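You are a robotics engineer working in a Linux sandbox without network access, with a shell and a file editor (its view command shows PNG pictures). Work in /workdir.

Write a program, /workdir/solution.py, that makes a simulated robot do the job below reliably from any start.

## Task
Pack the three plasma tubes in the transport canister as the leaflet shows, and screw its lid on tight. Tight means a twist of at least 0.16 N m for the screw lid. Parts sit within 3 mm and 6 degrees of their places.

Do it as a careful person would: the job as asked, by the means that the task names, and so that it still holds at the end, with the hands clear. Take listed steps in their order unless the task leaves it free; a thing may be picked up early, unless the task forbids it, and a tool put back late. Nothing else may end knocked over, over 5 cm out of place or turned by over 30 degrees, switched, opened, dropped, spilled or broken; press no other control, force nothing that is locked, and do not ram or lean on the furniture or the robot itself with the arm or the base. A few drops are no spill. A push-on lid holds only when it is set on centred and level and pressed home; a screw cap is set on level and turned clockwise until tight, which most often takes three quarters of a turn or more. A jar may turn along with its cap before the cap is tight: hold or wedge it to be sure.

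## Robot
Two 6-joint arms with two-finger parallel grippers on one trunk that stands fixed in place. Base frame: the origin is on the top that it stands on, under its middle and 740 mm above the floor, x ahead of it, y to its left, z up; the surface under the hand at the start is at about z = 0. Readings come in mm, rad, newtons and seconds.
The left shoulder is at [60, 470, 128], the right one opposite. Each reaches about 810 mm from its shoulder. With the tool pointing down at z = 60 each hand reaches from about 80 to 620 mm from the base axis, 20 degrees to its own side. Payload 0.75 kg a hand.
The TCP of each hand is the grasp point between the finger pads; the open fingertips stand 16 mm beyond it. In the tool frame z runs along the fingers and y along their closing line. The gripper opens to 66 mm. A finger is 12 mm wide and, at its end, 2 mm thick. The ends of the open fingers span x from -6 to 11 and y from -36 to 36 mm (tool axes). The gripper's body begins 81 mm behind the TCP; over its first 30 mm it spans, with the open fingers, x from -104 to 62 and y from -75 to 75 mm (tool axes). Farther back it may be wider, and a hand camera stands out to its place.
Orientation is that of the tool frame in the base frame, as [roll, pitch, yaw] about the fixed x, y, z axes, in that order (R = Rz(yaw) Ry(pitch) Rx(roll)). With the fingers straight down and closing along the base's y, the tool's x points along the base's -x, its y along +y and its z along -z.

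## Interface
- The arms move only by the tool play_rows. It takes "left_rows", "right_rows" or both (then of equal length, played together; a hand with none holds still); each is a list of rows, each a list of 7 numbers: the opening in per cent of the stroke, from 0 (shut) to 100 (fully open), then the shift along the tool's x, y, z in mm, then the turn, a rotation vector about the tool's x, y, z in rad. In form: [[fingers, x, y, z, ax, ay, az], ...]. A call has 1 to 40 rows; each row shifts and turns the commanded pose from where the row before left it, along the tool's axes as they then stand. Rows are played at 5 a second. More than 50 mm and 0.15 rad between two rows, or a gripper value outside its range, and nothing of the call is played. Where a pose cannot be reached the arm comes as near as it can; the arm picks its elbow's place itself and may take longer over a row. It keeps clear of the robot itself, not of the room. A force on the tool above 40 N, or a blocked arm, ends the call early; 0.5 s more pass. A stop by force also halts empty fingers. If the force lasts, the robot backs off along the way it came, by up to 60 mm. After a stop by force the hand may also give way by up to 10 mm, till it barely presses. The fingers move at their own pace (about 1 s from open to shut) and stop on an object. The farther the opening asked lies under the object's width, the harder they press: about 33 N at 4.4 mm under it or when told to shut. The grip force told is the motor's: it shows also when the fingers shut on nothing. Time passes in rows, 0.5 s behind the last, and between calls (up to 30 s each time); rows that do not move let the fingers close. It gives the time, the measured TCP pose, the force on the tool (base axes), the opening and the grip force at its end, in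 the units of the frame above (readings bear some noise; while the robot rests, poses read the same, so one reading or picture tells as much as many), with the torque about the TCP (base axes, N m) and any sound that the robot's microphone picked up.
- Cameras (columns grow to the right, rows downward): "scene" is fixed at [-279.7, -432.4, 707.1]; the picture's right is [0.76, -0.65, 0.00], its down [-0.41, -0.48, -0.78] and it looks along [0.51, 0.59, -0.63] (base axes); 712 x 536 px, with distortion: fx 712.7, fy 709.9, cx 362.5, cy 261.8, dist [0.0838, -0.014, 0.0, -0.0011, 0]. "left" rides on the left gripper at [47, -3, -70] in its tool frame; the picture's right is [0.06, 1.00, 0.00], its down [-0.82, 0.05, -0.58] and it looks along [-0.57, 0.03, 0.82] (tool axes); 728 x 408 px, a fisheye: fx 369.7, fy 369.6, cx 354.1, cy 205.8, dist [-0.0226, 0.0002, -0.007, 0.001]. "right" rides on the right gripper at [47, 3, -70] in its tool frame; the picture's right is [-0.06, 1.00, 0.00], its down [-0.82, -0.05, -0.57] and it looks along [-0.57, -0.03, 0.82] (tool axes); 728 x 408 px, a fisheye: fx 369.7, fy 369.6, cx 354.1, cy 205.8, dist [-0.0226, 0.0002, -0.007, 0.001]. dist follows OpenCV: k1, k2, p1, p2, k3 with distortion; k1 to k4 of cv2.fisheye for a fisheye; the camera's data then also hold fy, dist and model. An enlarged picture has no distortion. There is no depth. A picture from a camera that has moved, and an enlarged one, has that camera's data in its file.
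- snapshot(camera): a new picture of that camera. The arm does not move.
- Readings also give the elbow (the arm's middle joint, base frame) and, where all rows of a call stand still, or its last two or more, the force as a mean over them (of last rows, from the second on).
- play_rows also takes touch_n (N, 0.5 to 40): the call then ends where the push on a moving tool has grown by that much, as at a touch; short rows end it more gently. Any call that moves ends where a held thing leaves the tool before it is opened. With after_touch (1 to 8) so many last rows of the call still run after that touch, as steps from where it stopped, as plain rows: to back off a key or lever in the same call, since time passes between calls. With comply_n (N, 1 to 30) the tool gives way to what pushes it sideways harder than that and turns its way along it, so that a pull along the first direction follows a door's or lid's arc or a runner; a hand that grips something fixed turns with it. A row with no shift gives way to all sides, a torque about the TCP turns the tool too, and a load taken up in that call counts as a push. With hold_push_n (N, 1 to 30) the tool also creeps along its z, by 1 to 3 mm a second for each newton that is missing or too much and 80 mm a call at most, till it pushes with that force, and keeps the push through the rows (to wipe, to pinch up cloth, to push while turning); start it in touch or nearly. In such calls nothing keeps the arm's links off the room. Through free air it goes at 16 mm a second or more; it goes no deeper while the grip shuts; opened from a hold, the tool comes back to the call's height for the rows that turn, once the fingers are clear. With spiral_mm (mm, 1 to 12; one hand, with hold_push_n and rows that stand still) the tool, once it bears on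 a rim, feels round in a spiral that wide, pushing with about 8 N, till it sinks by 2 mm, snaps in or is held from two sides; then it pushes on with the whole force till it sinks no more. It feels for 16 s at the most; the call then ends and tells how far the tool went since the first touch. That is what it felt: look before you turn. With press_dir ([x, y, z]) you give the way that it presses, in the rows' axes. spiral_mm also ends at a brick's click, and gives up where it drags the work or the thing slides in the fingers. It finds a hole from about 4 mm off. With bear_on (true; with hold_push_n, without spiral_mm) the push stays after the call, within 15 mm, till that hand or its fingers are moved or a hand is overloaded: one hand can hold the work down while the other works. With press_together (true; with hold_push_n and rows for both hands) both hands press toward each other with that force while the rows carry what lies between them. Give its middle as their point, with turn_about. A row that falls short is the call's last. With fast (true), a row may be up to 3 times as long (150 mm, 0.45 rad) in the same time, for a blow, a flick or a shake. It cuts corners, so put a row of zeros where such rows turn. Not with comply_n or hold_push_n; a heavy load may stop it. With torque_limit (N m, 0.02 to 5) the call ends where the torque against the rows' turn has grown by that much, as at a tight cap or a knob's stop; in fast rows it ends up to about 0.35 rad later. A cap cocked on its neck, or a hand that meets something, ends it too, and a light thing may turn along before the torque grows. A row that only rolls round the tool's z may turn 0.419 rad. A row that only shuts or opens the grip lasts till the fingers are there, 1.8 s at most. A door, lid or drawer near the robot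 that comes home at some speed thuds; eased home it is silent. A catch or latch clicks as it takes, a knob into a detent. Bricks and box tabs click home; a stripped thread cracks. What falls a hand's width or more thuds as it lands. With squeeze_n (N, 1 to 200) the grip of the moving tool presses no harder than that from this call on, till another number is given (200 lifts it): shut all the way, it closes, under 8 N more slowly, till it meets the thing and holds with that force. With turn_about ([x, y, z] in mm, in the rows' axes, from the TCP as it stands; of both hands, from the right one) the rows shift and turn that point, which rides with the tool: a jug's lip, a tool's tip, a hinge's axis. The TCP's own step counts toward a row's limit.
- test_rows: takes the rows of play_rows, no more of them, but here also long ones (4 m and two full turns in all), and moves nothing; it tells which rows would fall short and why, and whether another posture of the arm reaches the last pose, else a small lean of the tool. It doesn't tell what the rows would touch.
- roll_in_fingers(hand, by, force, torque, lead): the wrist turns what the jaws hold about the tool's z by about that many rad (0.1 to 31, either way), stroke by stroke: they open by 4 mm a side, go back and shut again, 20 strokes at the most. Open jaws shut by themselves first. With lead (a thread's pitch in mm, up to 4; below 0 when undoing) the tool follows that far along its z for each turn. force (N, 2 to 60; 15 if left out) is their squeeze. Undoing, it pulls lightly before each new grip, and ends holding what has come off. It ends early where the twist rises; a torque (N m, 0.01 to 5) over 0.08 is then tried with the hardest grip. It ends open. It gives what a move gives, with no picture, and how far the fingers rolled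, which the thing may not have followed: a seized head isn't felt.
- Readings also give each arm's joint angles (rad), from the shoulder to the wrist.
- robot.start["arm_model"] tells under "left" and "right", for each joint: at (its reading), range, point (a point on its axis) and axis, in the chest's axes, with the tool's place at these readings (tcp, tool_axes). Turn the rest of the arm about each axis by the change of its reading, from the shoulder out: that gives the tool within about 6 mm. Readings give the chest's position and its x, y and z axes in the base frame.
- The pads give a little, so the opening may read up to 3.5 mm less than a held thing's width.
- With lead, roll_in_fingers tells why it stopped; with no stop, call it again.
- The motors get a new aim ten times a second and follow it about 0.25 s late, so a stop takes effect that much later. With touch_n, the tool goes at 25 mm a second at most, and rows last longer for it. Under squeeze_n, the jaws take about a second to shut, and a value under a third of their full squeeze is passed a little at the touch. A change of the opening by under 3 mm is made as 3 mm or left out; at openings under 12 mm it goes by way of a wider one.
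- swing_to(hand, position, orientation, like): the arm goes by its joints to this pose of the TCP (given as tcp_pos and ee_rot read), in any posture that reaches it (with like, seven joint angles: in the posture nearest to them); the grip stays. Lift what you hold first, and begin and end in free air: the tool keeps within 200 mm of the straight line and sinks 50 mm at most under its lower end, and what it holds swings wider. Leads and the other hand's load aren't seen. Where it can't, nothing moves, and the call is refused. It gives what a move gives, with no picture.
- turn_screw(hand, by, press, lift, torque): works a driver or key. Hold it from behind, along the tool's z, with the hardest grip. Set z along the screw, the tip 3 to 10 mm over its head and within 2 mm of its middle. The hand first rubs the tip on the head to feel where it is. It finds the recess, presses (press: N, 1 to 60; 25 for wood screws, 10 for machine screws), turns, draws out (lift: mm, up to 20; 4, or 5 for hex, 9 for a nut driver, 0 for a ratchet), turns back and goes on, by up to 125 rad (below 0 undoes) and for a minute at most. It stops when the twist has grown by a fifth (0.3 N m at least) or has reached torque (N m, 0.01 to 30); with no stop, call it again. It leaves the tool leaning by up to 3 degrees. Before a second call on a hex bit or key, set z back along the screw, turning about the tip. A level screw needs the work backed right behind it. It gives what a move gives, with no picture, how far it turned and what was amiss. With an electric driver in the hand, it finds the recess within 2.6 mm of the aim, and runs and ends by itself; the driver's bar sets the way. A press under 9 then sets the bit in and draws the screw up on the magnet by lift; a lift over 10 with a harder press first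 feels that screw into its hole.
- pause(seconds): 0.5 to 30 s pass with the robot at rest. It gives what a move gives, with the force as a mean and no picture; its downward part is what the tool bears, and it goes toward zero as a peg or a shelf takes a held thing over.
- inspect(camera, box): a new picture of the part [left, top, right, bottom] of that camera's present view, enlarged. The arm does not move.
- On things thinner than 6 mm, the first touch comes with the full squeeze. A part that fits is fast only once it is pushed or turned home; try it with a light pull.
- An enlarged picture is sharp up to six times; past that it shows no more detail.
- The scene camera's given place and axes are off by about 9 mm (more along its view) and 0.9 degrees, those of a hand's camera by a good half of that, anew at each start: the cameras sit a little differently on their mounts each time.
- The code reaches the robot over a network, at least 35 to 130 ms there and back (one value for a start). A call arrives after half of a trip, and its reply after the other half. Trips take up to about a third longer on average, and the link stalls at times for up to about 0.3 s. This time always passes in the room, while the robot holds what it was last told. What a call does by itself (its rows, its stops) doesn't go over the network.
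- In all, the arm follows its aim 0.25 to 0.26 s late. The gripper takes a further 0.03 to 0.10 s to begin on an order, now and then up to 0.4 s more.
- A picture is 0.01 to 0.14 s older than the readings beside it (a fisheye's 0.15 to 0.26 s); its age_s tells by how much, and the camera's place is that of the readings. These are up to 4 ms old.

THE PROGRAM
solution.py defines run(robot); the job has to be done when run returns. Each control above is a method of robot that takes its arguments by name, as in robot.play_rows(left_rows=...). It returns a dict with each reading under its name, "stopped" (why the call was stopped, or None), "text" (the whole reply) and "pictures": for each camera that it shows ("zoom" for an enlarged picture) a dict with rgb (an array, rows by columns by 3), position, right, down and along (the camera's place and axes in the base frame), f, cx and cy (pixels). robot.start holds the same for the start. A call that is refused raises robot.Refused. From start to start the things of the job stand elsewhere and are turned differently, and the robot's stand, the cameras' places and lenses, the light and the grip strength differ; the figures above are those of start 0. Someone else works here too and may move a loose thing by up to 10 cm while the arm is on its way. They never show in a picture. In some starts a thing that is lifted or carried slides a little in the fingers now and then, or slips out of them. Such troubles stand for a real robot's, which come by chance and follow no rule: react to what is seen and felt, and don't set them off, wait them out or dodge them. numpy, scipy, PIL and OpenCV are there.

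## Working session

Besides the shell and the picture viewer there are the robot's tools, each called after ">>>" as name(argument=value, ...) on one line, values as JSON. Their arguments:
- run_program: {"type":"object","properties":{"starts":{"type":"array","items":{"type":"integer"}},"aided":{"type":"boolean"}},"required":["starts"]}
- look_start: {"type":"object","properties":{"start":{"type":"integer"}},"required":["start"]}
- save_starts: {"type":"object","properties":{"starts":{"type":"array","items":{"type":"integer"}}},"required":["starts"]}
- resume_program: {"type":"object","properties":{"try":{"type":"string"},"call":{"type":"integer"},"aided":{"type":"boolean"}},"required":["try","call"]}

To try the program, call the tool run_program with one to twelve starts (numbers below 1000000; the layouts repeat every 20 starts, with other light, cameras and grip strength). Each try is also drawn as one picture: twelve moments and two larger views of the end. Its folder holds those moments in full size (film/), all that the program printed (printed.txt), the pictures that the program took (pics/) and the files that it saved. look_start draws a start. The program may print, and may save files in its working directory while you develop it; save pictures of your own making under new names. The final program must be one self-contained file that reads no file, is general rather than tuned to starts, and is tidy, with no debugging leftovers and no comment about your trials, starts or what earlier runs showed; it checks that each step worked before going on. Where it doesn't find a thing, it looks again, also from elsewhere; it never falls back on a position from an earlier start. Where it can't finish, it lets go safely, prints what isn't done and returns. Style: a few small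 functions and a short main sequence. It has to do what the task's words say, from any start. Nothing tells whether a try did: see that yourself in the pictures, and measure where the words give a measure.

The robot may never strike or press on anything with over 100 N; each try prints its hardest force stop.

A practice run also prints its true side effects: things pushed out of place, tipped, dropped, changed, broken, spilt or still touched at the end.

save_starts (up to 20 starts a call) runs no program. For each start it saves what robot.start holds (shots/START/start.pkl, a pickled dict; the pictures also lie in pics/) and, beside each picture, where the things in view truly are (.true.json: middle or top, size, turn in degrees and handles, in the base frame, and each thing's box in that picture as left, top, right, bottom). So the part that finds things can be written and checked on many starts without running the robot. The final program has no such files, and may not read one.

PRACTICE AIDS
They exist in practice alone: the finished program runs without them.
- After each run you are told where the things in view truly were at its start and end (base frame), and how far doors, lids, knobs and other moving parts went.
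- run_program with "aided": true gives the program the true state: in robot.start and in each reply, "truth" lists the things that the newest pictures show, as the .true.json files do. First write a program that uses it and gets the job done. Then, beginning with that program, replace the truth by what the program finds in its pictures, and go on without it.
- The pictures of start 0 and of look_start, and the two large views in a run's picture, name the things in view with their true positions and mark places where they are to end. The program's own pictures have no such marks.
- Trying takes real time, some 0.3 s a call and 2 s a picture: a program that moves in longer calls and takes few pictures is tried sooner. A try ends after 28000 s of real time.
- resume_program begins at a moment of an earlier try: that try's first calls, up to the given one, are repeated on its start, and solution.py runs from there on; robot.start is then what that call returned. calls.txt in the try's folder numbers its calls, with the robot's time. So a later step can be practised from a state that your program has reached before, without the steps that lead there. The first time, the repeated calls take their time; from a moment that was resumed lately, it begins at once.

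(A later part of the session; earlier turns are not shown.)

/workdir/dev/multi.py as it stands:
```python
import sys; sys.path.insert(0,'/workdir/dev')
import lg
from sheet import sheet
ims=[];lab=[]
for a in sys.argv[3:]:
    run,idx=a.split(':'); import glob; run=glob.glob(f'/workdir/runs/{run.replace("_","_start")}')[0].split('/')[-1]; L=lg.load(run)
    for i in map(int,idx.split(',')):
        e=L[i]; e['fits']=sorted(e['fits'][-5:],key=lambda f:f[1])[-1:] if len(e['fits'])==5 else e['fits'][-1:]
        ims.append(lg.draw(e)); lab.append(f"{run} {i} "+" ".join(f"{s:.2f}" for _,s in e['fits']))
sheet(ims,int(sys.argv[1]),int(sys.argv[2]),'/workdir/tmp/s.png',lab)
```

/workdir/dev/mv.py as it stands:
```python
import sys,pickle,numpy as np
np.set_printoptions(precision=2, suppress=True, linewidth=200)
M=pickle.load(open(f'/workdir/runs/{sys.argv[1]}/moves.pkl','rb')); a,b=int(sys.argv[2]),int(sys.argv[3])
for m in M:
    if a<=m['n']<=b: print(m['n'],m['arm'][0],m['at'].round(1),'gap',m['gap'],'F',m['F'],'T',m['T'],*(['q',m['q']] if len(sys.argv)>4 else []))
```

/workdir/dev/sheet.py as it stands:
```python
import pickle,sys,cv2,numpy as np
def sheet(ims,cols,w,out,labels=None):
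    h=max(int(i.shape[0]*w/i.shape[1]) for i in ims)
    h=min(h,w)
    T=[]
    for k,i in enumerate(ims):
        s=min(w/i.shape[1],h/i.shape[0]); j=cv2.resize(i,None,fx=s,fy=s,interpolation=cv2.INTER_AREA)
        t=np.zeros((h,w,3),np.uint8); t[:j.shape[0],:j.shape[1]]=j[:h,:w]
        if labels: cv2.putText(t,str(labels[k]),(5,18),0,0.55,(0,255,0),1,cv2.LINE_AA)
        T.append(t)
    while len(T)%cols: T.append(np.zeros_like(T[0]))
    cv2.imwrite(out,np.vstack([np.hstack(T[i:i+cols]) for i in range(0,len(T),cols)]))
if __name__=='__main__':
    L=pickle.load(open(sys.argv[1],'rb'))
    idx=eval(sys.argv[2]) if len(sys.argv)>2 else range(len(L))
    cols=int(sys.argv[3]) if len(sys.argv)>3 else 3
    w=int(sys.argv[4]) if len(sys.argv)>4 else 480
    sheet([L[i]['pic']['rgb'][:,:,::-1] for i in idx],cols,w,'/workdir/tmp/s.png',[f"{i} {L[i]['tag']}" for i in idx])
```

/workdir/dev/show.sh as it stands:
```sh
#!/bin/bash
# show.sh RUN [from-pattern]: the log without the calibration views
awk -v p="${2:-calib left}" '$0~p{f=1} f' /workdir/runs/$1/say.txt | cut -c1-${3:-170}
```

>>> run_program(starts=[60,61,62,63,64,65,67,68,76,78,73,74], aided=true)

```text
start 60: the program ran to its end; ended at 804 s after 386 calls; force stops 0; side effects: none; picture: runs/033_start60/film.png
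truly, at the start (base frame, mm): transport canister middle [179.0, 17.0, 31.0], turned -112.0 degrees; absorbent pad middle [112.0, 249.0, 18.0], turned -91.0 degrees; foam insert middle [262.0, 267.0, 25.0], turned 132.0 degrees; plasma tube middle [110.0, 179.0, 51.0], turned -91.0 degrees; plasma tube middle [150.0, 178.0, 51.0], turned -91.0 degrees; plasma tube middle [190.0, 177.0, 51.0], turned -91.0 degrees; screw lid middle [245.0, -232.0, 30.0], turned 177.0 degrees; canister leaflet middle [429.0, -20.0, 133.0], turned -111.0 degrees; lid board middle [142.0, -187.0, 7.0], turned -99.0 degrees; tube board middle [146.0, 218.0, 19.0], turned -91.0 degrees
truly, at the end (base frame, mm): transport canister middle [180.0, 18.0, 31.0], turned -165.0 degrees; absorbent pad middle [180.0, 18.0, 12.0], turned -160.0 degrees; foam insert middle [180.0, 17.0, 45.0], turned 52.0 degrees; plasma tube middle [182.0, 29.0, 61.0], turned -128.0 degrees; plasma tube middle [170.0, 13.0, 61.0], turned -162.0 degrees; screw lid middle [180.0, 18.0, 80.0], turned 27.0 degrees; tube board middle [146.0, 218.0, 19.0], turned -91.0 degrees; lid board middle [142.0, -187.0, 7.0], turned -99.0 degrees
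the foam insert is not where it was; trying again
The canister is packed and its lid is tight.

start 61: the program ran to its end; ended at 715 s after 357 calls; force stops 0; side effects: none; picture: runs/033_start61/film.png
truly, at the start (base frame, mm): transport canister middle [171.0, -18.0, 31.0], turned -104.0 degrees; absorbent pad middle [112.0, 268.0, 18.0], turned -95.0 degrees; foam insert middle [234.0, 326.0, 25.0], turned 176.0 degrees; plasma tube middle [105.0, 199.0, 51.0], turned -95.0 degrees; plasma tube middle [145.0, 195.0, 51.0], turned -95.0 degrees; plasma tube middle [185.0, 192.0, 51.0], turned -95.0 degrees; screw lid middle [130.0, -248.0, 41.0], turned -73.0 degrees; canister leaflet middle [383.0, 17.0, 133.0], turned -93.0 degrees; lid board middle [126.0, -206.0, 7.0], turned -117.0 degrees; tube board middle [144.0, 235.0, 19.0], turned -95.0 degrees
truly, at the end (base frame, mm): transport canister middle [169.0, -15.0, 31.0], turned -154.0 degrees; absorbent pad middle [169.0, -14.0, 12.0], turned -178.0 degrees; foam insert middle [168.0, -14.0, 45.0], turned 96.0 degrees; plasma tube middle [163.0, -25.0, 61.0], turned -130.0 degrees; plasma tube middle [180.0, -13.0, 61.0], turned -146.0 degrees; plasma tube middle [161.0, -5.0, 61.0], turned -159.0 degrees; screw lid middle [169.0, -15.0, 80.0], turned 61.0 degrees; tube board middle [144.0, 235.0, 19.0], turned -95.0 degrees; lid board middle [126.0, -206.0, 7.0], turned -117.0 degrees; canister leaflet middle [383.0, 17.0, 133.0], turned -93.0 degrees
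The canister is packed and its lid is tight.

start 62: the program ran to its end; ended at 794 s after 418 calls; force stops 0; side effects: none; picture: runs/033_start62/film.png
truly, at the start (base frame, mm): transport canister middle [100.0, -89.0, 31.0], turned -127.0 degrees; absorbent pad middle [43.0, 230.0, 18.0], turned 20.0 degrees; foam insert middle [175.0, 271.0, 30.0], turned -48.0 degrees; plasma tube middle [88.0, 131.0, 51.0], turned -87.0 degrees; plasma tube middle [128.0, 134.0, 51.0], turned -87.0 degrees; plasma tube middle [168.0, 136.0, 51.0], turned -87.0 degrees; screw lid middle [131.0, -206.0, 34.0], turned -111.0 degrees; canister leaflet middle [355.0, -152.0, 133.0], turned -84.0 degrees; tube board middle [121.0, 173.0, 19.0], turned -87.0 degrees; lid board middle [51.0, -278.0, 7.0], turned -78.0 degrees
truly, at the end (base frame, mm): transport canister middle [90.0, -50.0, 31.0], turned 180.0 degrees; absorbent pad middle [90.0, -49.0, 12.0], turned 2.0 degrees; foam insert middle [90.0, -50.0, 45.0], turned -144.0 degrees; plasma tube middle [102.0, -48.0, 61.0], turned -132.0 degrees; plasma tube middle [83.0, -41.0, 61.0], turned -133.0 degrees; plasma tube middle [86.0, -61.0, 61.0], turned 116.0 degrees; screw lid middle [90.0, -50.0, 80.0], turned 26.0 degrees; lid board middle [51.0, -278.0, 7.0], turned -78.0 degrees; canister leaflet middle [355.0, -152.0, 133.0], turned -84.0 degrees; tube board middle [121.0, 174.0, 19.0], turned -87.0 degrees
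the tube caught on the way in; trying again
the lid caught on the way in; trying again
The canister is packed and its lid is tight.

start 63: the program ran to its end; ended at 694 s after 358 calls; force stops 0; side effects: none; picture: runs/033_start63/film.png
truly, at the start (base frame, mm): transport canister middle [117.0, -16.0, 31.0], turned -97.0 degrees; absorbent pad middle [20.0, 264.0, 18.0], turned 94.0 degrees; foam insert middle [203.0, 276.0, 30.0], turned 45.0 degrees; plasma tube middle [63.0, 170.0, 51.0], turned -90.0 degrees; plasma tube middle [103.0, 170.0, 51.0], turned -90.0 degrees; plasma tube middle [143.0, 170.0, 51.0], turned -90.0 degrees; screw lid middle [160.0, -145.0, 38.0], turned -35.0 degrees; canister leaflet middle [399.0, 15.0, 133.0], turned -106.0 degrees; tube board middle [98.0, 210.0, 19.0], turned -90.0 degrees
truly, at the end (base frame, mm): transport canister middle [115.0, -17.0, 31.0], turned -150.0 degrees; absorbent pad middle [116.0, -17.0, 12.0], turned 49.0 degrees; foam insert middle [115.0, -17.0, 45.0], turned -41.0 degrees; plasma tube middle [111.0, -6.0, 61.0], turned -140.0 degrees; plasma tube middle [107.0, -26.0, 61.0], turned -124.0 degrees; plasma tube middle [127.0, -19.0, 61.0], turned -141.0 degrees; screw lid middle [115.0, -17.0, 80.0], turned -179.0 degrees; tube board middle [98.0, 210.0, 19.0], turned -90.0 degrees; lid board middle [108.0, -186.0, 7.0], turned -123.0 degrees; canister leaflet middle [399.0, 15.0, 133.0], turned -106.0 degrees
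The canister is packed and its lid is tight.

start 64: the program ran to its end; ended at 745 s after 375 calls; force stops 0; side effects: none; picture: runs/033_start64/film.png
truly, at the start (base frame, mm): transport canister middle [138.0, 3.0, 31.0], turned -81.0 degrees; absorbent pad middle [25.0, 285.0, 15.0], turned -113.0 degrees; foam insert middle [229.0, 280.0, 25.0], turned -86.0 degrees; plasma tube middle [40.0, 155.0, 51.0], turned -98.0 degrees; plasma tube middle [80.0, 149.0, 51.0], turned -98.0 degrees; plasma tube middle [119.0, 143.0, 51.0], turned -98.0 degrees; screw lid middle [57.0, -234.0, 41.0], turned -101.0 degrees; canister leaflet middle [368.0, 79.0, 133.0], turned -90.0 degrees; tube board middle [80.0, 189.0, 19.0], turned -98.0 degrees; lid board middle [51.0, -180.0, 7.0], turned -56.0 degrees
truly, at the end (base frame, mm): transport canister middle [132.0, 3.0, 31.0], turned -131.0 degrees; foam insert middle [132.0, 4.0, 45.0], turned -152.0 degrees; plasma tube middle [127.0, 15.0, 61.0], turned -154.0 degrees; screw lid middle [132.0, 3.0, 80.0], turned 23.0 degrees; tube board middle [80.0, 190.0, 19.0], turned -98.0 degrees; lid board middle [51.0, -180.0, 7.0], turned -56.0 degrees; canister leaflet middle [368.0, 79.0, 133.0], turned -90.0 degrees
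The canister is packed and its lid is tight.

start 65: the program ran to its end; ended at 868 s after 418 calls; force stops 0; side effects: none; picture: runs/033_start65/film.png
truly, at the start (base frame, mm): transport canister middle [112.0, -29.0, 31.0], turned -83.0 degrees; absorbent pad middle [55.0, 135.0, 15.0], turned 136.0 degrees; foam insert middle [173.0, 279.0, 25.0], turned 34.0 degrees; plasma tube middle [112.0, 108.0, 51.0], turned -96.0 degrees; plasma tube middle [151.0, 104.0, 51.0], turned -96.0 degrees; plasma tube middle [191.0, 100.0, 51.0], turned -96.0 degrees; screw lid middle [78.0, -293.0, 37.0], turned -110.0 degrees; canister leaflet middle [380.0, 60.0, 133.0], turned -91.0 degrees; tube board middle [151.0, 144.0, 19.0], turned -96.0 degrees; lid board middle [29.0, -246.0, 7.0], turned -81.0 degrees
truly, at the end (base frame, mm): transport canister middle [112.0, -28.0, 31.0], turned -134.0 degrees; foam insert middle [112.0, -28.0, 45.0], turned -50.0 degrees; plasma tube middle [110.0, -16.0, 61.0], turned -148.0 degrees; plasma tube middle [104.0, -35.0, 61.0], turned -132.0 degrees; screw lid middle [112.0, -28.0, 80.0], turned -43.0 degrees; lid board middle [29.0, -246.0, 7.0], turned -81.0 degrees; tube board middle [151.0, 144.0, 19.0], turned -96.0 degrees; canister leaflet middle [380.0, 60.0, 133.0], turned -91.0 degrees
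the foam insert is not where it was; trying again
the tube stood 15 mm too high; trying again
the tube stood 16 mm too high; trying again
the tube stood 13 mm too high; trying again
the tube stood 15 mm too high; trying again
The canister is packed and its lid is tight.

start 67: the program ran to its end; ended at 1448 s after 622 calls; force stops 0; side effects: none; picture: runs/033_start67/film.png
truly, at the start (base frame, mm): transport canister middle [150.0, -119.0, 31.0], turned -106.0 degrees; absorbent pad middle [67.0, 121.0, 18.0], turned 168.0 degrees; foam insert middle [248.0, 203.0, 25.0], turned -126.0 degrees; plasma tube middle [108.0, 73.0, 51.0], turned -93.0 degrees; plasma tube middle [148.0, 72.0, 51.0], turned -93.0 degrees; plasma tube middle [188.0, 70.0, 51.0], turned -93.0 degrees; screw lid middle [94.0, -245.0, 35.0], turned 95.0 degrees; canister leaflet middle [413.0, -137.0, 133.0], turned -104.0 degrees; tube board middle [144.0, 112.0, 19.0], turned -93.0 degrees; lid board middle [161.0, -302.0, 7.0], turned -96.0 degrees
truly, at the end (base frame, mm): transport canister middle [142.0, -39.0, 31.0], turned -112.0 degrees; absorbent pad middle [141.0, -39.0, 12.0], turned 176.0 degrees; foam insert middle [104.0, 19.0, 28.0], turned -172.0 degrees; plasma tube middle [152.0, -46.0, 61.0], turned -95.0 degrees; plasma tube middle [155.0, -31.0, 58.0], turned -73.0 degrees; plasma tube middle [137.0, -33.0, 52.0], turned -74.0 degrees; screw lid middle [94.0, -245.0, 35.0], turned 95.0 degrees; lid board middle [161.0, -302.0, 7.0], turned -96.0 degrees; canister leaflet middle [413.0, -137.0, 133.0], turned -104.0 degrees; tube board middle [144.0, 112.0, 19.0], turned -93.0 degrees
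the foam insert caught on the way in; trying again
the tube stood 7 mm too high; trying again
the tube is not in the canister; trying again
not found: tube; trying again
not found: tube; trying again
not found: tube; trying again
not found: tube; trying again
not found: tube; trying again
Stopped: not found: tube. Not done: put tube 3 in; set the lid on; screw the lid further; screw the lid down; tighten the lid; check the lid.

start 68: the program ran to its end; ended at 741 s after 368 calls; force stops 0; side effects: none; picture: runs/033_start68/film.png
truly, at the start (base frame, mm): transport canister middle [162.0, 31.0, 31.0], turned -67.0 degrees; absorbent pad middle [141.0, 259.0, 17.0], turned 109.0 degrees; foam insert middle [274.0, 290.0, 25.0], turned 178.0 degrees; plasma tube middle [64.0, 152.0, 51.0], turned -102.0 degrees; plasma tube middle [103.0, 144.0, 51.0], turned -102.0 degrees; plasma tube middle [142.0, 136.0, 51.0], turned -102.0 degrees; screw lid middle [167.0, -134.0, 30.0], turned 175.0 degrees; canister leaflet middle [452.0, -41.0, 133.0], turned -77.0 degrees; lid board middle [146.0, -223.0, 7.0], turned -95.0 degrees; tube board middle [106.0, 184.0, 19.0], turned -102.0 degrees
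truly, at the end (base frame, mm): transport canister middle [158.0, 29.0, 31.0], turned -120.0 degrees; absorbent pad middle [157.0, 29.0, 12.0], turned -12.0 degrees; foam insert middle [159.0, 29.0, 45.0], turned 89.0 degrees; screw lid middle [158.0, 29.0, 80.0], turned -150.0 degrees; lid board middle [146.0, -225.0, 7.0], turned -94.0 degrees; tube board middle [106.0, 184.0, 19.0], turned -102.0 degrees; canister leaflet middle [452.0, -41.0, 133.0], turned -77.0 degrees
The canister is packed and its lid is tight.

start 76: the program ran to its end; ended at 742 s after 379 calls; force stops 0; side effects: none; picture: runs/033_start76/film.png
truly, at the start (base frame, mm): transport canister middle [140.0, 2.0, 31.0], turned -104.0 degrees; absorbent pad middle [85.0, 229.0, 18.0], turned -82.0 degrees; foam insert middle [269.0, 235.0, 25.0], turned -66.0 degrees; plasma tube middle [95.0, 160.0, 51.0], turned -82.0 degrees; plasma tube middle [135.0, 165.0, 51.0], turned -82.0 degrees; plasma tube middle [174.0, 171.0, 51.0], turned -82.0 degrees; screw lid middle [89.0, -220.0, 41.0], turned -30.0 degrees; canister leaflet middle [383.0, -36.0, 133.0], turned -96.0 degrees; tube board middle [124.0, 204.0, 19.0], turned -82.0 degrees; lid board middle [114.0, -198.0, 7.0], turned -76.0 degrees
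truly, at the end (base frame, mm): transport canister middle [143.0, 2.0, 31.0], turned -154.0 degrees; foam insert middle [142.0, 2.0, 45.0], turned -133.0 degrees; plasma tube middle [134.0, 10.0, 61.0], turned -149.0 degrees; screw lid middle [143.0, 2.0, 80.0], turned 100.0 degrees; lid board middle [120.0, -200.0, 7.0], turned -86.0 degrees; tube board middle [124.0, 204.0, 19.0], turned -82.0 degrees; canister leaflet middle [383.0, -36.0, 133.0], turned -96.0 degrees
the pad has left the fingers; trying again
The canister is packed and its lid is tight.

start 78: the program ran to its end; ended at 853 s after 416 calls; force stops 0; side effects: none; picture: runs/033_start78/film.png
truly, at the start (base frame, mm): transport canister middle [146.0, 54.0, 31.0], turned -119.0 degrees; absorbent pad middle [106.0, 338.0, 17.0], turned -115.0 degrees; foam insert middle [208.0, 324.0, 30.0], turned -13.0 degrees; plasma tube middle [63.0, 220.0, 51.0], turned -90.0 degrees; plasma tube middle [103.0, 220.0, 51.0], turned -90.0 degrees; plasma tube middle [143.0, 220.0, 51.0], turned -90.0 degrees; screw lid middle [103.0, -133.0, 41.0], turned -116.0 degrees; tube board middle [98.0, 260.0, 19.0], turned -90.0 degrees
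truly, at the end (base frame, mm): transport canister middle [151.0, 26.0, 31.0], turned -174.0 degrees; absorbent pad middle [150.0, 25.0, 12.0], turned -141.0 degrees; foam insert middle [151.0, 26.0, 45.0], turned -95.0 degrees; plasma tube middle [159.0, 36.0, 61.0], turned -130.0 degrees; plasma tube middle [140.0, 27.0, 61.0], turned -143.0 degrees; plasma tube middle [157.0, 15.0, 61.0], turned -120.0 degrees; screw lid middle [151.0, 26.0, 80.0], turned 22.0 degrees; tube board middle [98.0, 260.0, 19.0], turned -90.0 degrees; lid board middle [55.0, -128.0, 7.0], turned -94.0 degrees; canister leaflet middle [447.0, -44.0, 133.0], turned -96.0 degrees
the canister is not where it was; trying again
the lid caught on the way in; trying again
The canister is packed and its lid is tight.

start 73: the program ran to its end; ended at 786 s after 401 calls; force stops 0; side effects: none; picture: runs/033_start73/film.png
truly, at the start (base frame, mm): transport canister middle [170.0, 76.0, 31.0], turned -75.0 degrees; absorbent pad middle [165.0, 334.0, 17.0], turned 12.0 degrees; foam insert middle [242.0, 364.0, 30.0], turned -2.0 degrees; plasma tube middle [163.0, 212.0, 51.0], turned -79.0 degrees; plasma tube middle [202.0, 220.0, 51.0], turned -79.0 degrees; plasma tube middle [241.0, 227.0, 51.0], turned -79.0 degrees; screw lid middle [142.0, -159.0, 38.0], turned -58.0 degrees; tube board middle [190.0, 258.0, 19.0], turned -79.0 degrees; lid board middle [203.0, -122.0, 7.0], turned -70.0 degrees
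truly, at the end (base frame, mm): transport canister middle [160.0, 22.0, 31.0], turned -130.0 degrees; absorbent pad middle [160.0, 22.0, 12.0], turned -104.0 degrees; foam insert middle [160.0, 21.0, 45.0], turned -119.0 degrees; plasma tube middle [160.0, 10.0, 61.0], turned -135.0 degrees; plasma tube middle [170.0, 28.0, 61.0], turned -151.0 degrees; plasma tube middle [149.0, 27.0, 61.0], turned -163.0 degrees; screw lid middle [160.0, 22.0, 80.0], turned 52.0 degrees; tube board middle [190.0, 258.0, 19.0], turned -79.0 degrees; lid board middle [203.0, -122.0, 7.0], turned -70.0 degrees; canister leaflet middle [425.0, -22.0, 133.0], turned -84.0 degrees
The canister is packed and its lid is tight.

start 74: the program ran to its end; ended at 844 s after 432 calls; force stops 0; side effects: none; picture: runs/033_start74/film.png
truly, at the start (base frame, mm): transport canister middle [146.0, 59.0, 31.0], turned -87.0 degrees; absorbent pad middle [33.0, 186.0, 17.0], turned 175.0 degrees; foam insert middle [168.0, 372.0, 25.0], turned -3.0 degrees; plasma tube middle [87.0, 193.0, 51.0], turned -84.0 degrees; plasma tube middle [127.0, 197.0, 51.0], turned -84.0 degrees; plasma tube middle [167.0, 201.0, 51.0], turned -84.0 degrees; screw lid middle [54.0, -89.0, 37.0], turned -166.0 degrees; tube board middle [118.0, 236.0, 19.0], turned -84.0 degrees; canister leaflet middle [396.0, -6.0, 133.0], turned -93.0 degrees
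truly, at the end (base frame, mm): transport canister middle [135.0, 32.0, 31.0], turned -140.0 degrees; foam insert middle [135.0, 32.0, 45.0], turned -115.0 degrees; plasma tube middle [136.0, 20.0, 61.0], turned -136.0 degrees; plasma tube middle [145.0, 39.0, 61.0], turned -136.0 degrees; screw lid middle [135.0, 32.0, 80.0], turned -93.0 degrees; tube board middle [118.0, 236.0, 19.0], turned -84.0 degrees; lid board middle [62.0, -157.0, 7.0], turned -125.0 degrees
the pad has left the fingers; trying again
the left arm was stopped; trying again
The canister is packed and its lid is tight.
```

```bash
cd /workdir && dev/show.sh 033_start67 "STEP pad" 190 | head -60
```

```text
[71 p27 t146] STEP pad pack
[74 p28 t151]   see canister [ 148.8 -118.3   30.2] ax[0. 0. 1.] 0.98 1.00  T[150.0, -119.0, 31.0] t0 y-106.0
[84 p28 t168]   gripped right canister gap 51.90 cost 0.09 bend 1 off [ 0.12 -0.24  2.16] q [ 1.33  0.15  1.97 -0.03  1.    1.6 ]
[87 p29 t173]   load [ 3.6 -0.2 29. ] ax[-0.  0. -1.] 0.91 0.79 gap 51.90
[92 p29 t182]   stood
[98 p30 t197]   see pad [ 67.2 122.4  17.3] ax[0.01 0.   1.  ] 1.00 1.00 FLIP T[67.0, 121.0, 18.0] t0 y168.0
[106 p30 t212]   gripped left pad gap 43.00 cost 1.91 bend 1 off [ 0.23  1.31 -0.98] q [1.53 0.17 2.05 0.04 0.92 0.72]
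[111 p31 t221]   load [ 2.5  0.1 13. ] ax[ 0.01 -0.01 -1.  ] 0.76 0.80 gap 43.00
[112 p32 t221]   see canister [144.2 -39.6  31. ] ax[0. 0. 1.] 0.96 1.00  T[145.0, -40.0, 31.0] t0 y-106.0
[122 p32 t237]   hover [-0.56  0.8   8.16]
[123 p32 t240]   lowered [-0.19 -0.51  2.36] [-0.3, -3.3, 4.6]
[130 p33 t250]   see canister [144.3 -39.1  30.6] ax[0. 0. 1.] 0.97 1.00  T[145.0, -40.0, 31.0] t0 y-106.0
[131 p34 t250]   excess pad -5.00 T[144.0, -40.0, 12.0] t0 y-177.0
[131 p34 t250] STEP foam insert pack
[135 p35 t260]   see foam insert [249.8 203.6  26.9] ax[ 0. -0.  1.] 0.95 1.00  T[248.0, 203.0, 25.0] t0 y-126.0
[145 p35 t278]   gripped left foam insert gap 37.20 cost 1.04 bend 1 off [-0.02 -0.54 -1.73] q [ 0.95  0.06  2.11  0.02  0.98 -2.29]
[150 p36 t287]   load [ 2.9  0.1 28.6] ax[-0.01  0.   -1.  ] 0.84 0.81 gap 34.20
[151 p37 t287]   see canister [145.6 -39.2  29.8] ax[-0.01 -0.    1.  ] 0.95 1.00  T[145.0, -40.0, 31.0] t0 y-106.0
[161 p37 t304]   hover [-0.68 -0.29 36.9 ]
[165 p37 t312] PRINT the foam insert caught on the way in; trying again
[169 p38 t319]   load [-4.6  0.2 24.9] ax[ 0.45 -0.   -0.89] 0.88 0.76 gap 34.20
[170 p39 t319]   see canister [132.3 -39.8  30.2] ax[-0. -0.  1.] 0.96 1.00  T[132.0, -41.0, 31.0] t0 y-109.0
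[180 p39 t337]   hover [-1.01 21.56 24.7 ]
[183 p39 t344]   lowered [-0.02 22.45 -9.21] [-0.3, -17.7, 16.9]
[189 p40 t358]   see canister [142.1 -38.2  30.1] ax[-0.   -0.01  1.  ] 0.91 0.60  T[142.0, -39.0, 31.0] t0 y-112.0
[191 p42 t358]   holes -30.00
[191 p42 t358]   excess foam insert -4.69 T[103.0, 19.0, 28.0] t75 y-173.0
[191 p42 t358] STEP tube pack
[194 p43 t366]   see tube [110.1  74.2  50.3] ax[-0.02 -0.    1.  ] 0.96 1.00  T[108.0, 73.0, 51.0] t0 y-93.0
[201 p43 t378]   gripped left tube gap 14.80 cost 0.40 bend 1 off [ 0.65  2.45 -4.23] q [ 1.44  0.22  1.76  0.02  1.18 -1.69]
[207 p44 t389]   load [ 2.5 -0.3 38.1] ax[ 0.03  0.01 -1.  ] 0.93 0.70 gap 14.60
[208 p45 t389]   see canister [142.8 -38.9  29.6] ax[-0.01  0.    1.  ] 0.95 0.80  T[142.0, -39.0, 31.0] t0 y-112.0
[209 p46 t389]   holes -24.00
[214 p46 t398]   hover [-0.21  0.37 33.33]
[218 p46 t406]   lowered [-0.94 -0.87  2.42] [0.2, -3.4, 5.1]
[223 p47 t414]   see canister [142.3 -38.6  30.3] ax[0. 0. 1.] 0.92 0.64  T[142.0, -39.0, 31.0] t0 y-112.0
[224 p48 t414]   excess tube 1.12 T[152.0, -45.0, 61.0] t0 y-95.0
[224 p48 t414] STEP tube pack
[227 p49 t422]   see tube [149.4  72.9  51.4] ax[-0.   -0.01  1.  ] 0.94 1.00  T[148.0, 72.0, 51.0] t0 y-93.0
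[233 p49 t433]   gripped left tube gap 14.50 cost 0.23 bend 1 off [ 0.62 -0.64  1.25] q [ 1.35  0.24  1.71  0.02  1.19 -1.52]
[238 p50 t441]   load [ 3.8 -1.  43.7] ax[-0.01  0.04 -1.  ] 0.69 0.66 gap 14.60
[239 p51 t441]   see canister [143.1 -38.5  29.5] ax[-0.01  0.    1.  ] 0.91 0.61  T[142.0, -39.0, 31.0] t0 y-112.0
[240 p52 t441]   holes -24.00
[244 p52 t448]   hover [ 0.22 -0.03 37.84]
[249 p52 t457]   lowered [-0.84 -0.27 -1.86] [0.7, -2.0, 4.7]
[254 p53 t465]   see canister [142.2 -38.8  30.6] ax[0.   0.01 1.  ] 0.87 0.64  T[142.0, -39.0, 31.0] t0 y-112.0
[255 p54 t465]   excess tube 1.13 T[140.0, -29.0, 61.0] t0 y-91.0
[255 p54 t465] STEP tube pack
[258 p55 t472]   see tube [189.4  71.2  49.1] ax[-0.03 -0.03  1.  ] 0.91 1.00  T[188.0, 70.0, 51.0] t0 y-93.0
[266 p55 t486]   gripped left tube gap 14.60 cost 0.22 bend 1 off [ 0.15  1.63 -1.82] q [ 1.25  0.29  1.66  0.03  1.21 -1.09]
[271 p56 t494]   load [ 2.6  0.5 39.4] ax[ 0.   -0.01 -1.  ] 0.80 0.70 gap 14.60
[272 p57 t494]   see canister [143.  -38.1  31.4] ax[-0.01  0.    1.  ] 0.91 0.53  T[142.0, -39.0, 31.0] t0 y-112.0
[273 p58 t494]   holes -26.00
[278 p58 t503]   hover [-0.11 -0.43 34.39]
[282 p58 t511]   lowered [-0.48 -0.25 -0.92] [-0.8, -3.2, 5.5]
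[287 p59 t523]   see canister [141.  -38.6  32.1] ax[-0.01  0.01  1.  ] 0.94 0.57  T[142.0, -39.0, 31.0] t0 y-112.0
[292 p61 t535]   see canister [141.4 -38.   31.4] ax[-0.   -0.01  1.  ] 0.95 0.61  T[142.0, -39.0, 31.0] t0 y-112.0
[296 p63 t544]   see canister [140.4 -37.7  33.9] ax[-0.01  0.02  1.  ] 0.87 0.54  T[142.0, -39.0, 31.0] t0 y-112.0
[300 p65 t554]   see canister [142.  -38.5  32.2] ax[ 0.   -0.01  1.  ] 0.96 0.57  T[142.0, -39.0, 31.0] t0 y-112.0
[301 p66 t554]   excess tube 7.14 T[137.0, -33.0, 52.0] t42 y-74.0
```

```bash
cd /workdir && dev/show.sh 033_start65 "STEP foam" 190 | head -64
```

```text
[110 p34 t223] STEP foam insert pack
[114 p35 t233]   see foam insert [189.5 296.1  42.4] ax[-0.01 -0.06  1.  ] 0.21 0.87  T[233.0, 288.0, 25.0] t0 y34.0
[114 p35 t233] PRINT the foam insert is not where it was; trying again
[120 p37 t245]   see foam insert [229.9 289.1  26.8] ax[-0.01 -0.01  1.  ] 0.86 1.00  T[233.0, 288.0, 25.0] t0 y34.0
[124 p38 t251]   see foam insert [229.6 289.   26.6] ax[-0.01 -0.01  1.  ] 0.93 1.00  T[233.0, 288.0, 25.0] t0 y34.0
[128 p38 t260]   gripped left foam insert gap 36.00 cost 0.69 bend 1 off [ 0.29  0.54 -1.73] q [ 0.82 -0.17  2.38 -0.01  0.91  1.42]
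[133 p39 t270]   load [ 4.1 -0.2 28.2] ax[-0.01  0.   -1.  ] 0.72 0.80 gap 33.70
[134 p40 t270]   see canister [111.5 -28.2  31.6] ax[ 0.01 -0.01  1.  ] 0.94 1.00  T[112.0, -29.0, 31.0] t0 y-83.0
[138 p40 t278]   hover [ 0.01 -0.22 34.12]
[142 p40 t286]   lowered [-0.12 -0.94  0.21] [0.4, -2.5, 3.9]
[148 p41 t297]   see canister [111.9 -27.3  33.3] ax[0.   0.01 1.  ] 0.87 0.56  T[112.0, -29.0, 31.0] t0 y-83.0
[150 p43 t297]   holes 26.00
[150 p43 t297]   excess foam insert 0.96 T[112.0, -30.0, 45.0] t0 y0.0
[150 p43 t297] STEP tube pack
[153 p44 t305]   see tube [110.8 109.4  49. ] ax[ 0.04 -0.    1.  ] 0.88 1.00  T[112.0, 108.0, 51.0] t0 y-96.0
[161 p44 t319]   gripped left tube gap 14.50 cost 0.31 bend 1 off [-1.56 -0.48 -1.24] q [1.43 0.12 1.89 0.01 1.11 1.18]
[167 p45 t330]   load [ 3.3  0.1 39.1] ax[ 0.01 -0.   -1.  ] 0.68 0.66 gap 14.50
[168 p46 t330]   see canister [112.  -28.1  32.9] ax[0.   0.01 1.  ] 0.90 0.54  T[112.0, -29.0, 31.0] t0 y-83.0
[169 p47 t330]   holes 30.00
[173 p47 t338]   hover [ 0.5  -0.07 35.19]
[177 p47 t346]   lowered [-0.12 -1.09 -0.12] [3.2, -15.9, 1.9]
[182 p48 t356]   see canister [113.  -28.7  33.1] ax[0.01 0.01 1.  ] 0.84 0.57  T[112.0, -31.0, 31.0] t0 y-85.0
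[183 p49 t356]   excess tube -1.65 T[123.0, -25.0, 61.0] t0 y-92.0
[183 p49 t356] STEP tube pack
[186 p50 t362]   see tube [152.3 106.   50.8] ax[-0.01 -0.01  1.  ] 0.91 1.00  T[151.0, 104.0, 51.0] t0 y-96.0
[194 p50 t377]   gripped left tube gap 14.50 cost 0.41 bend 1 off [-1.02 -0.99 -1.97] q [ 1.34  0.15  1.85  0.    1.12 -1.52]
[199 p51 t386]   load [ 4.6 -0.8 40.1] ax[ 0.01  0.03 -1.  ] 0.75 0.73 gap 14.50
[200 p52 t386]   see canister [113.3 -30.3  32.1] ax[0.   0.02 1.  ] 0.83 0.50  T[112.0, -31.0, 31.0] t0 y-85.0
[201 p53 t386]   holes 28.00
[206 p53 t396]   hover [ 0.16 -0.23 35.8 ]
[210 p53 t403]   lowered [-0.35 -1.45  0.59] [1.2, -15.7, 1.9]
[215 p54 t413]   see canister [112.3 -29.6  33.1] ax[0.01 0.01 1.  ] 0.89 0.56  T[112.0, -32.0, 31.0] t0 y-84.0
[216 p55 t413]   excess tube -0.34 T[102.0, -27.0, 61.0] t0 y-99.0
[216 p55 t413] STEP tube pack
[219 p56 t418]   see tube [190.8 102.4  49.8] ax[ 0.01 -0.01  1.  ] 0.89 1.00  T[191.0, 100.0, 51.0] t0 y-96.0
[223 p56 t426]   gripped left tube gap 14.90 cost 0.25 bend 1 off [ 2.53 -1.12 -1.7 ] q [ 1.23  0.21  1.77  0.    1.14 -0.07]
[228 p57 t436]   load [ 6.5 -0.8 39.9] ax[-0.03  0.03 -1.  ] 0.81 0.69 gap 14.50
[229 p58 t436]   see canister [112.7 -30.3  31.8] ax[0. 0. 1.] 0.88 0.54  T[112.0, -32.0, 31.0] t0 y-84.0
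[230 p59 t436]   holes 28.00
[240 p59 t454]   hover [-0.65  0.14 35.53]
[244 p59 t462]   lowered [0.34 0.03 1.82] [0.7, -20.6, 2.7]
[250 p60 t478]   see canister [112.2 -34.4  31.3] ax[-0.   -0.02  1.  ] 0.85 0.58  T[112.0, -32.0, 31.0] t0 y-84.0
[251 p61 t478]   excess tube 15.10 T[111.0, -44.0, 61.0] t0 y-82.0
[259 p61 t500] PRINT the tube stood 15 mm too high; trying again
[264 p62 t514]   see canister [112.2 -34.1  30.5] ax[-0.   -0.02  1.  ] 0.88 0.49  T[112.0, -32.0, 31.0] t0 y-84.0
[265 p63 t514]   excess tube 16.27 T[112.0, -43.0, 61.0] t0 y-83.0
[273 p63 t535] PRINT the tube stood 16 mm too high; trying again
[277 p64 t548]   see canister [112.2 -34.2  31.1] ax[-0.   -0.02  1.  ] 0.87 0.59  T[112.0, -32.0, 31.0] t0 y-84.0
[278 p65 t548]   excess tube 13.24 T[112.0, -43.0, 61.0] t0 y-82.0
[285 p65 t567] PRINT the tube stood 13 mm too high; trying again
[288 p66 t578]   see canister [112.5 -33.7  29.7] ax[-0.   -0.01  1.  ] 0.87 0.53  T[112.0, -32.0, 31.0] t0 y-84.0
[289 p67 t578]   excess tube 15.06 T[112.0, -43.0, 61.0] t0 y-82.0
[298 p67 t604] PRINT the tube stood 15 mm too high; trying again
[302 p68 t620]   see canister [112.3 -34.9  31.8] ax[-0.   -0.02  1.  ] 0.86 0.56  T[112.0, -32.0, 31.0] t0 y-84.0
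[303 p69 t620]   excess tube 0.23 T[112.0, -43.0, 61.0] t0 y-82.0
[303 p69 t620] STEP set_lid_on
[306 p70 t626]   see lid [  77.8 -294.5   35.1] ax[ 0.17 -0.23  0.96] 0.93 1.00  T[78.0, -293.0, 37.0] t17 y-110.0
[312 p70 t637]   gripped right lid gap 58.70 cost 2.46 bend 1 off [0.74 3.32 1.34] q [ 1.17 -0.57  2.71  0.35  0.86 -0.98]
[317 p71 t648]   load [ 5.9  0.  21.9] ax[-0.02 -0.01 -1.  ] 0.79 0.80 gap 58.70
[318 p72 t648]   see canister [113.1 -31.9  28.6] ax[ 0. -0.  1.] 0.90 0.66  T[112.0, -32.0, 31.0] t0 y-84.0
[319 p73 t648]   holes 150.00
[322 p73 t654]   hover [ 0.2  -0.46  8.67]
[323 p73 t656]   lowered [0.84 1.62 0.47] [1.0, 0.8, 6.4]
[328 p73 t673] STEP screw_on
```

```bash
cd /workdir && python3 dev/multi.py 3 480 033_65:58,61,63,69 033_67:36,37,38,41,42 && python3 dev/mv.py 033_start67 150 186; python3 dev/mv.py 033_start65 168 180
```

```text
152 l [144.5 -39.3 167.9] gap 34.2 F [-3.3, 19.7, -6.2] T [-0.38, -0.19, -0.03]
153 l [143.8 -38.2 123.5] gap 34.2 F [2.9, -15.0, 3.5] T [0.37, 0.0, 0.02]
154 l [144.1 -38.4 115.5] gap 34.2 F [2.9, -15.8, 1.9] T [0.35, 0.17, 0.01]
155 l [144.5 -38.  116.4] gap 34.2 F [0.1, 1.3, -4.0] T [-0.31, 0.04, -0.01]
156 l [144.6 -40.7 121.6] gap 34.2 F [-1.6, 5.9, -4.2] T [0.05, -0.05, -0.02]
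157 l [142.8 -39.3 116.5] gap 34.2 F [2.7, -16.5, 2.2] T [0.37, 0.13, -0.03]
158 l [142.3 -38.3 117.8] gap 34.2 F [-0.8, 5.5, -5.8] T [-0.4, 0.03, 0.0]
159 l [142.3 -41.2 120.6] gap 34.2 F [1.8, -9.2, 0.2] T [0.39, 0.02, 0.03]
160 l [144.4 -39.1 119.8] gap 34.2 F [-0.3, 1.3, -2.5] T [-0.34, -0.09, 0.05]
161 l [142.3 -39.4 119.8] gap 34.2 F [2.5, -10.6, 2.8] T [0.35, 0.16, -0.05]
162 l [141.9 -39.  113.1] gap 34.2 F [0.0, -4.1, 4.9] T [0.33, 0.14, 0.03]
163 l [143.7 -40.1 108. ] gap 34.2 F [1.6, -2.2, 7.0] T [0.36, 0.11, 0.03]
164 l [143.7 -40.9 101.5] gap 34.2 F [1.3, -3.6, 8.7] T [0.39, -0.01, -0.01]
165 l [142.2 -38.5 121.6] gap 34.2 F [-1.6, -0.3, -6.3] T [-0.36, -0.19, -0.03]
166 l [141.1 -37.4 177.6] gap 34.2 F [-3.6, 20.3, -6.9] T [-0.34, -0.17, 0.04]
167 l [ 71.1   3.  177.7] gap 34.2 F [0.8, -14.9, 2.2] T [0.2, 0.05, -0.01]
168 l [ 71.2   2.9 171.9] gap 34.2 F [1.1, -16.9, 3.5] T [0.4, 0.13, -0.01]
171 l [128.1 -23.2 138.2] gap 34.0 F [-1.1, 23.3, -5.3] T [-0.35, 0.05, -0.11]
172 l [127.9 -22.9 110.4] gap 34.2 F [0.0, -4.3, 10.5] T [0.19, 0.02, 0.02]
173 l [128.4 -23.4 104.5] gap 34.2 F [-1.7, 15.6, 5.9] T [0.29, -0.11, 0.11]
174 l [128.3 -23.9 100.3] gap 34.2 F [0.1, 21.7, 1.1] T [-0.35, -0.07, -0.08]
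175 l [128.4 -24.7  97.6] gap 34.2 F [1.0, -27.4, 1.9] T [0.36, -0.02, 0.1]
176 l [128.1 -23.8 101.6] gap 34.2 F [0.9, -24.1, 3.1] T [0.37, 0.03, 0.1]
177 l [127.8 -21.2  96.7] gap 34.2 F [2.2, -27.7, 1.3] T [0.36, 0.02, 0.08]
178 l [127.7 -23.1 102.7] gap 34.2 F [2.0, -29.4, 2.5] T [0.4, -0.01, 0.04]
179 l [128.6 -21.5 100.5] gap 34.2 F [2.1, -23.7, 2.3] T [0.32, 0.13, 0.07]
180 l [127.5 -24.4 106.7] gap 34.2 F [-1.3, 16.5, -5.4] T [-0.38, -0.07, -0.06]
181 l [127.3 -19.2  84.2] gap 34.2 F [-0.5, 20.8, 4.3] T [0.32, 0.0, 0.07]
182 l [127.3 -27.9  83.9] gap 34.2 F [1.1, -20.6, 6.1] T [0.42, -0.05, 0.09]
183 l [128.5 -23.5  72.7] gap 34.2 F [-0.3, -17.7, 16.9] T [0.44, -0.34, 0.11]
184 l [128.8 -23.5  73. ] gap 59.0 F [0.9, -5.1, 0.6] T [0.17, -0.09, 0.03]
185 l [121.5 -24.6  87.9] gap 59.0 F [1.0, -17.4, 2.4] T [0.33, 0.08, 0.06]
186 l [121.5 -24.4  87.7] gap 66.0 F [-0.7, -4.0, 1.2] T [0.23, 0.03, 0.1]
170 l [123.8 -21.5 197.1] gap 14.5 F [-1.0, 17.8, -7.0] T [-0.31, -0.1, 0.01]
171 l [125.3 -22.7 163.5] gap 14.5 F [1.5, -19.8, 4.1] T [0.35, 0.08, 0.04]
172 l [126.8 -23.3 157. ] gap 14.5 F [1.3, -12.8, 1.5] T [0.09, 0.1, 0.0]
173 l [126.6 -23.2 156.1] gap 14.5 F [2.7, -16.6, 3.5] T [0.31, 0.14, -0.03]
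174 l [127.1 -25.3 142.5] gap 14.5 F [0.0, -2.1, 5.1] T [0.3, 0.02, 0.02]
175 l [126.6 -26.  136.9] gap 14.5 F [2.7, -15.8, 2.5] T [0.34, -0.01, 0.0]
176 l [126.7 -26.  131.7] gap 14.5 F [2.2, -13.7, 2.7] T [0.29, 0.13, -0.03]
177 l [126.  -24.2 120.8] gap 14.5 F [3.2, -15.9, 1.9] T [0.36, 0.0, 0.0]
178 l [125.7 -24.1 121. ] gap 29.7 F [1.0, -7.4, 0.1] T [0.0, -0.07, -0.04]
179 l [125.8 -26.  151. ] gap 29.7 F [0.7, 0.0, -6.8] T [-0.32, -0.14, 0.02]
180 l [125.7 -26.1 154.9] gap 65.7 F [0.3, 2.4, -5.2] T [-0.34, -0.03, 0.0]
```

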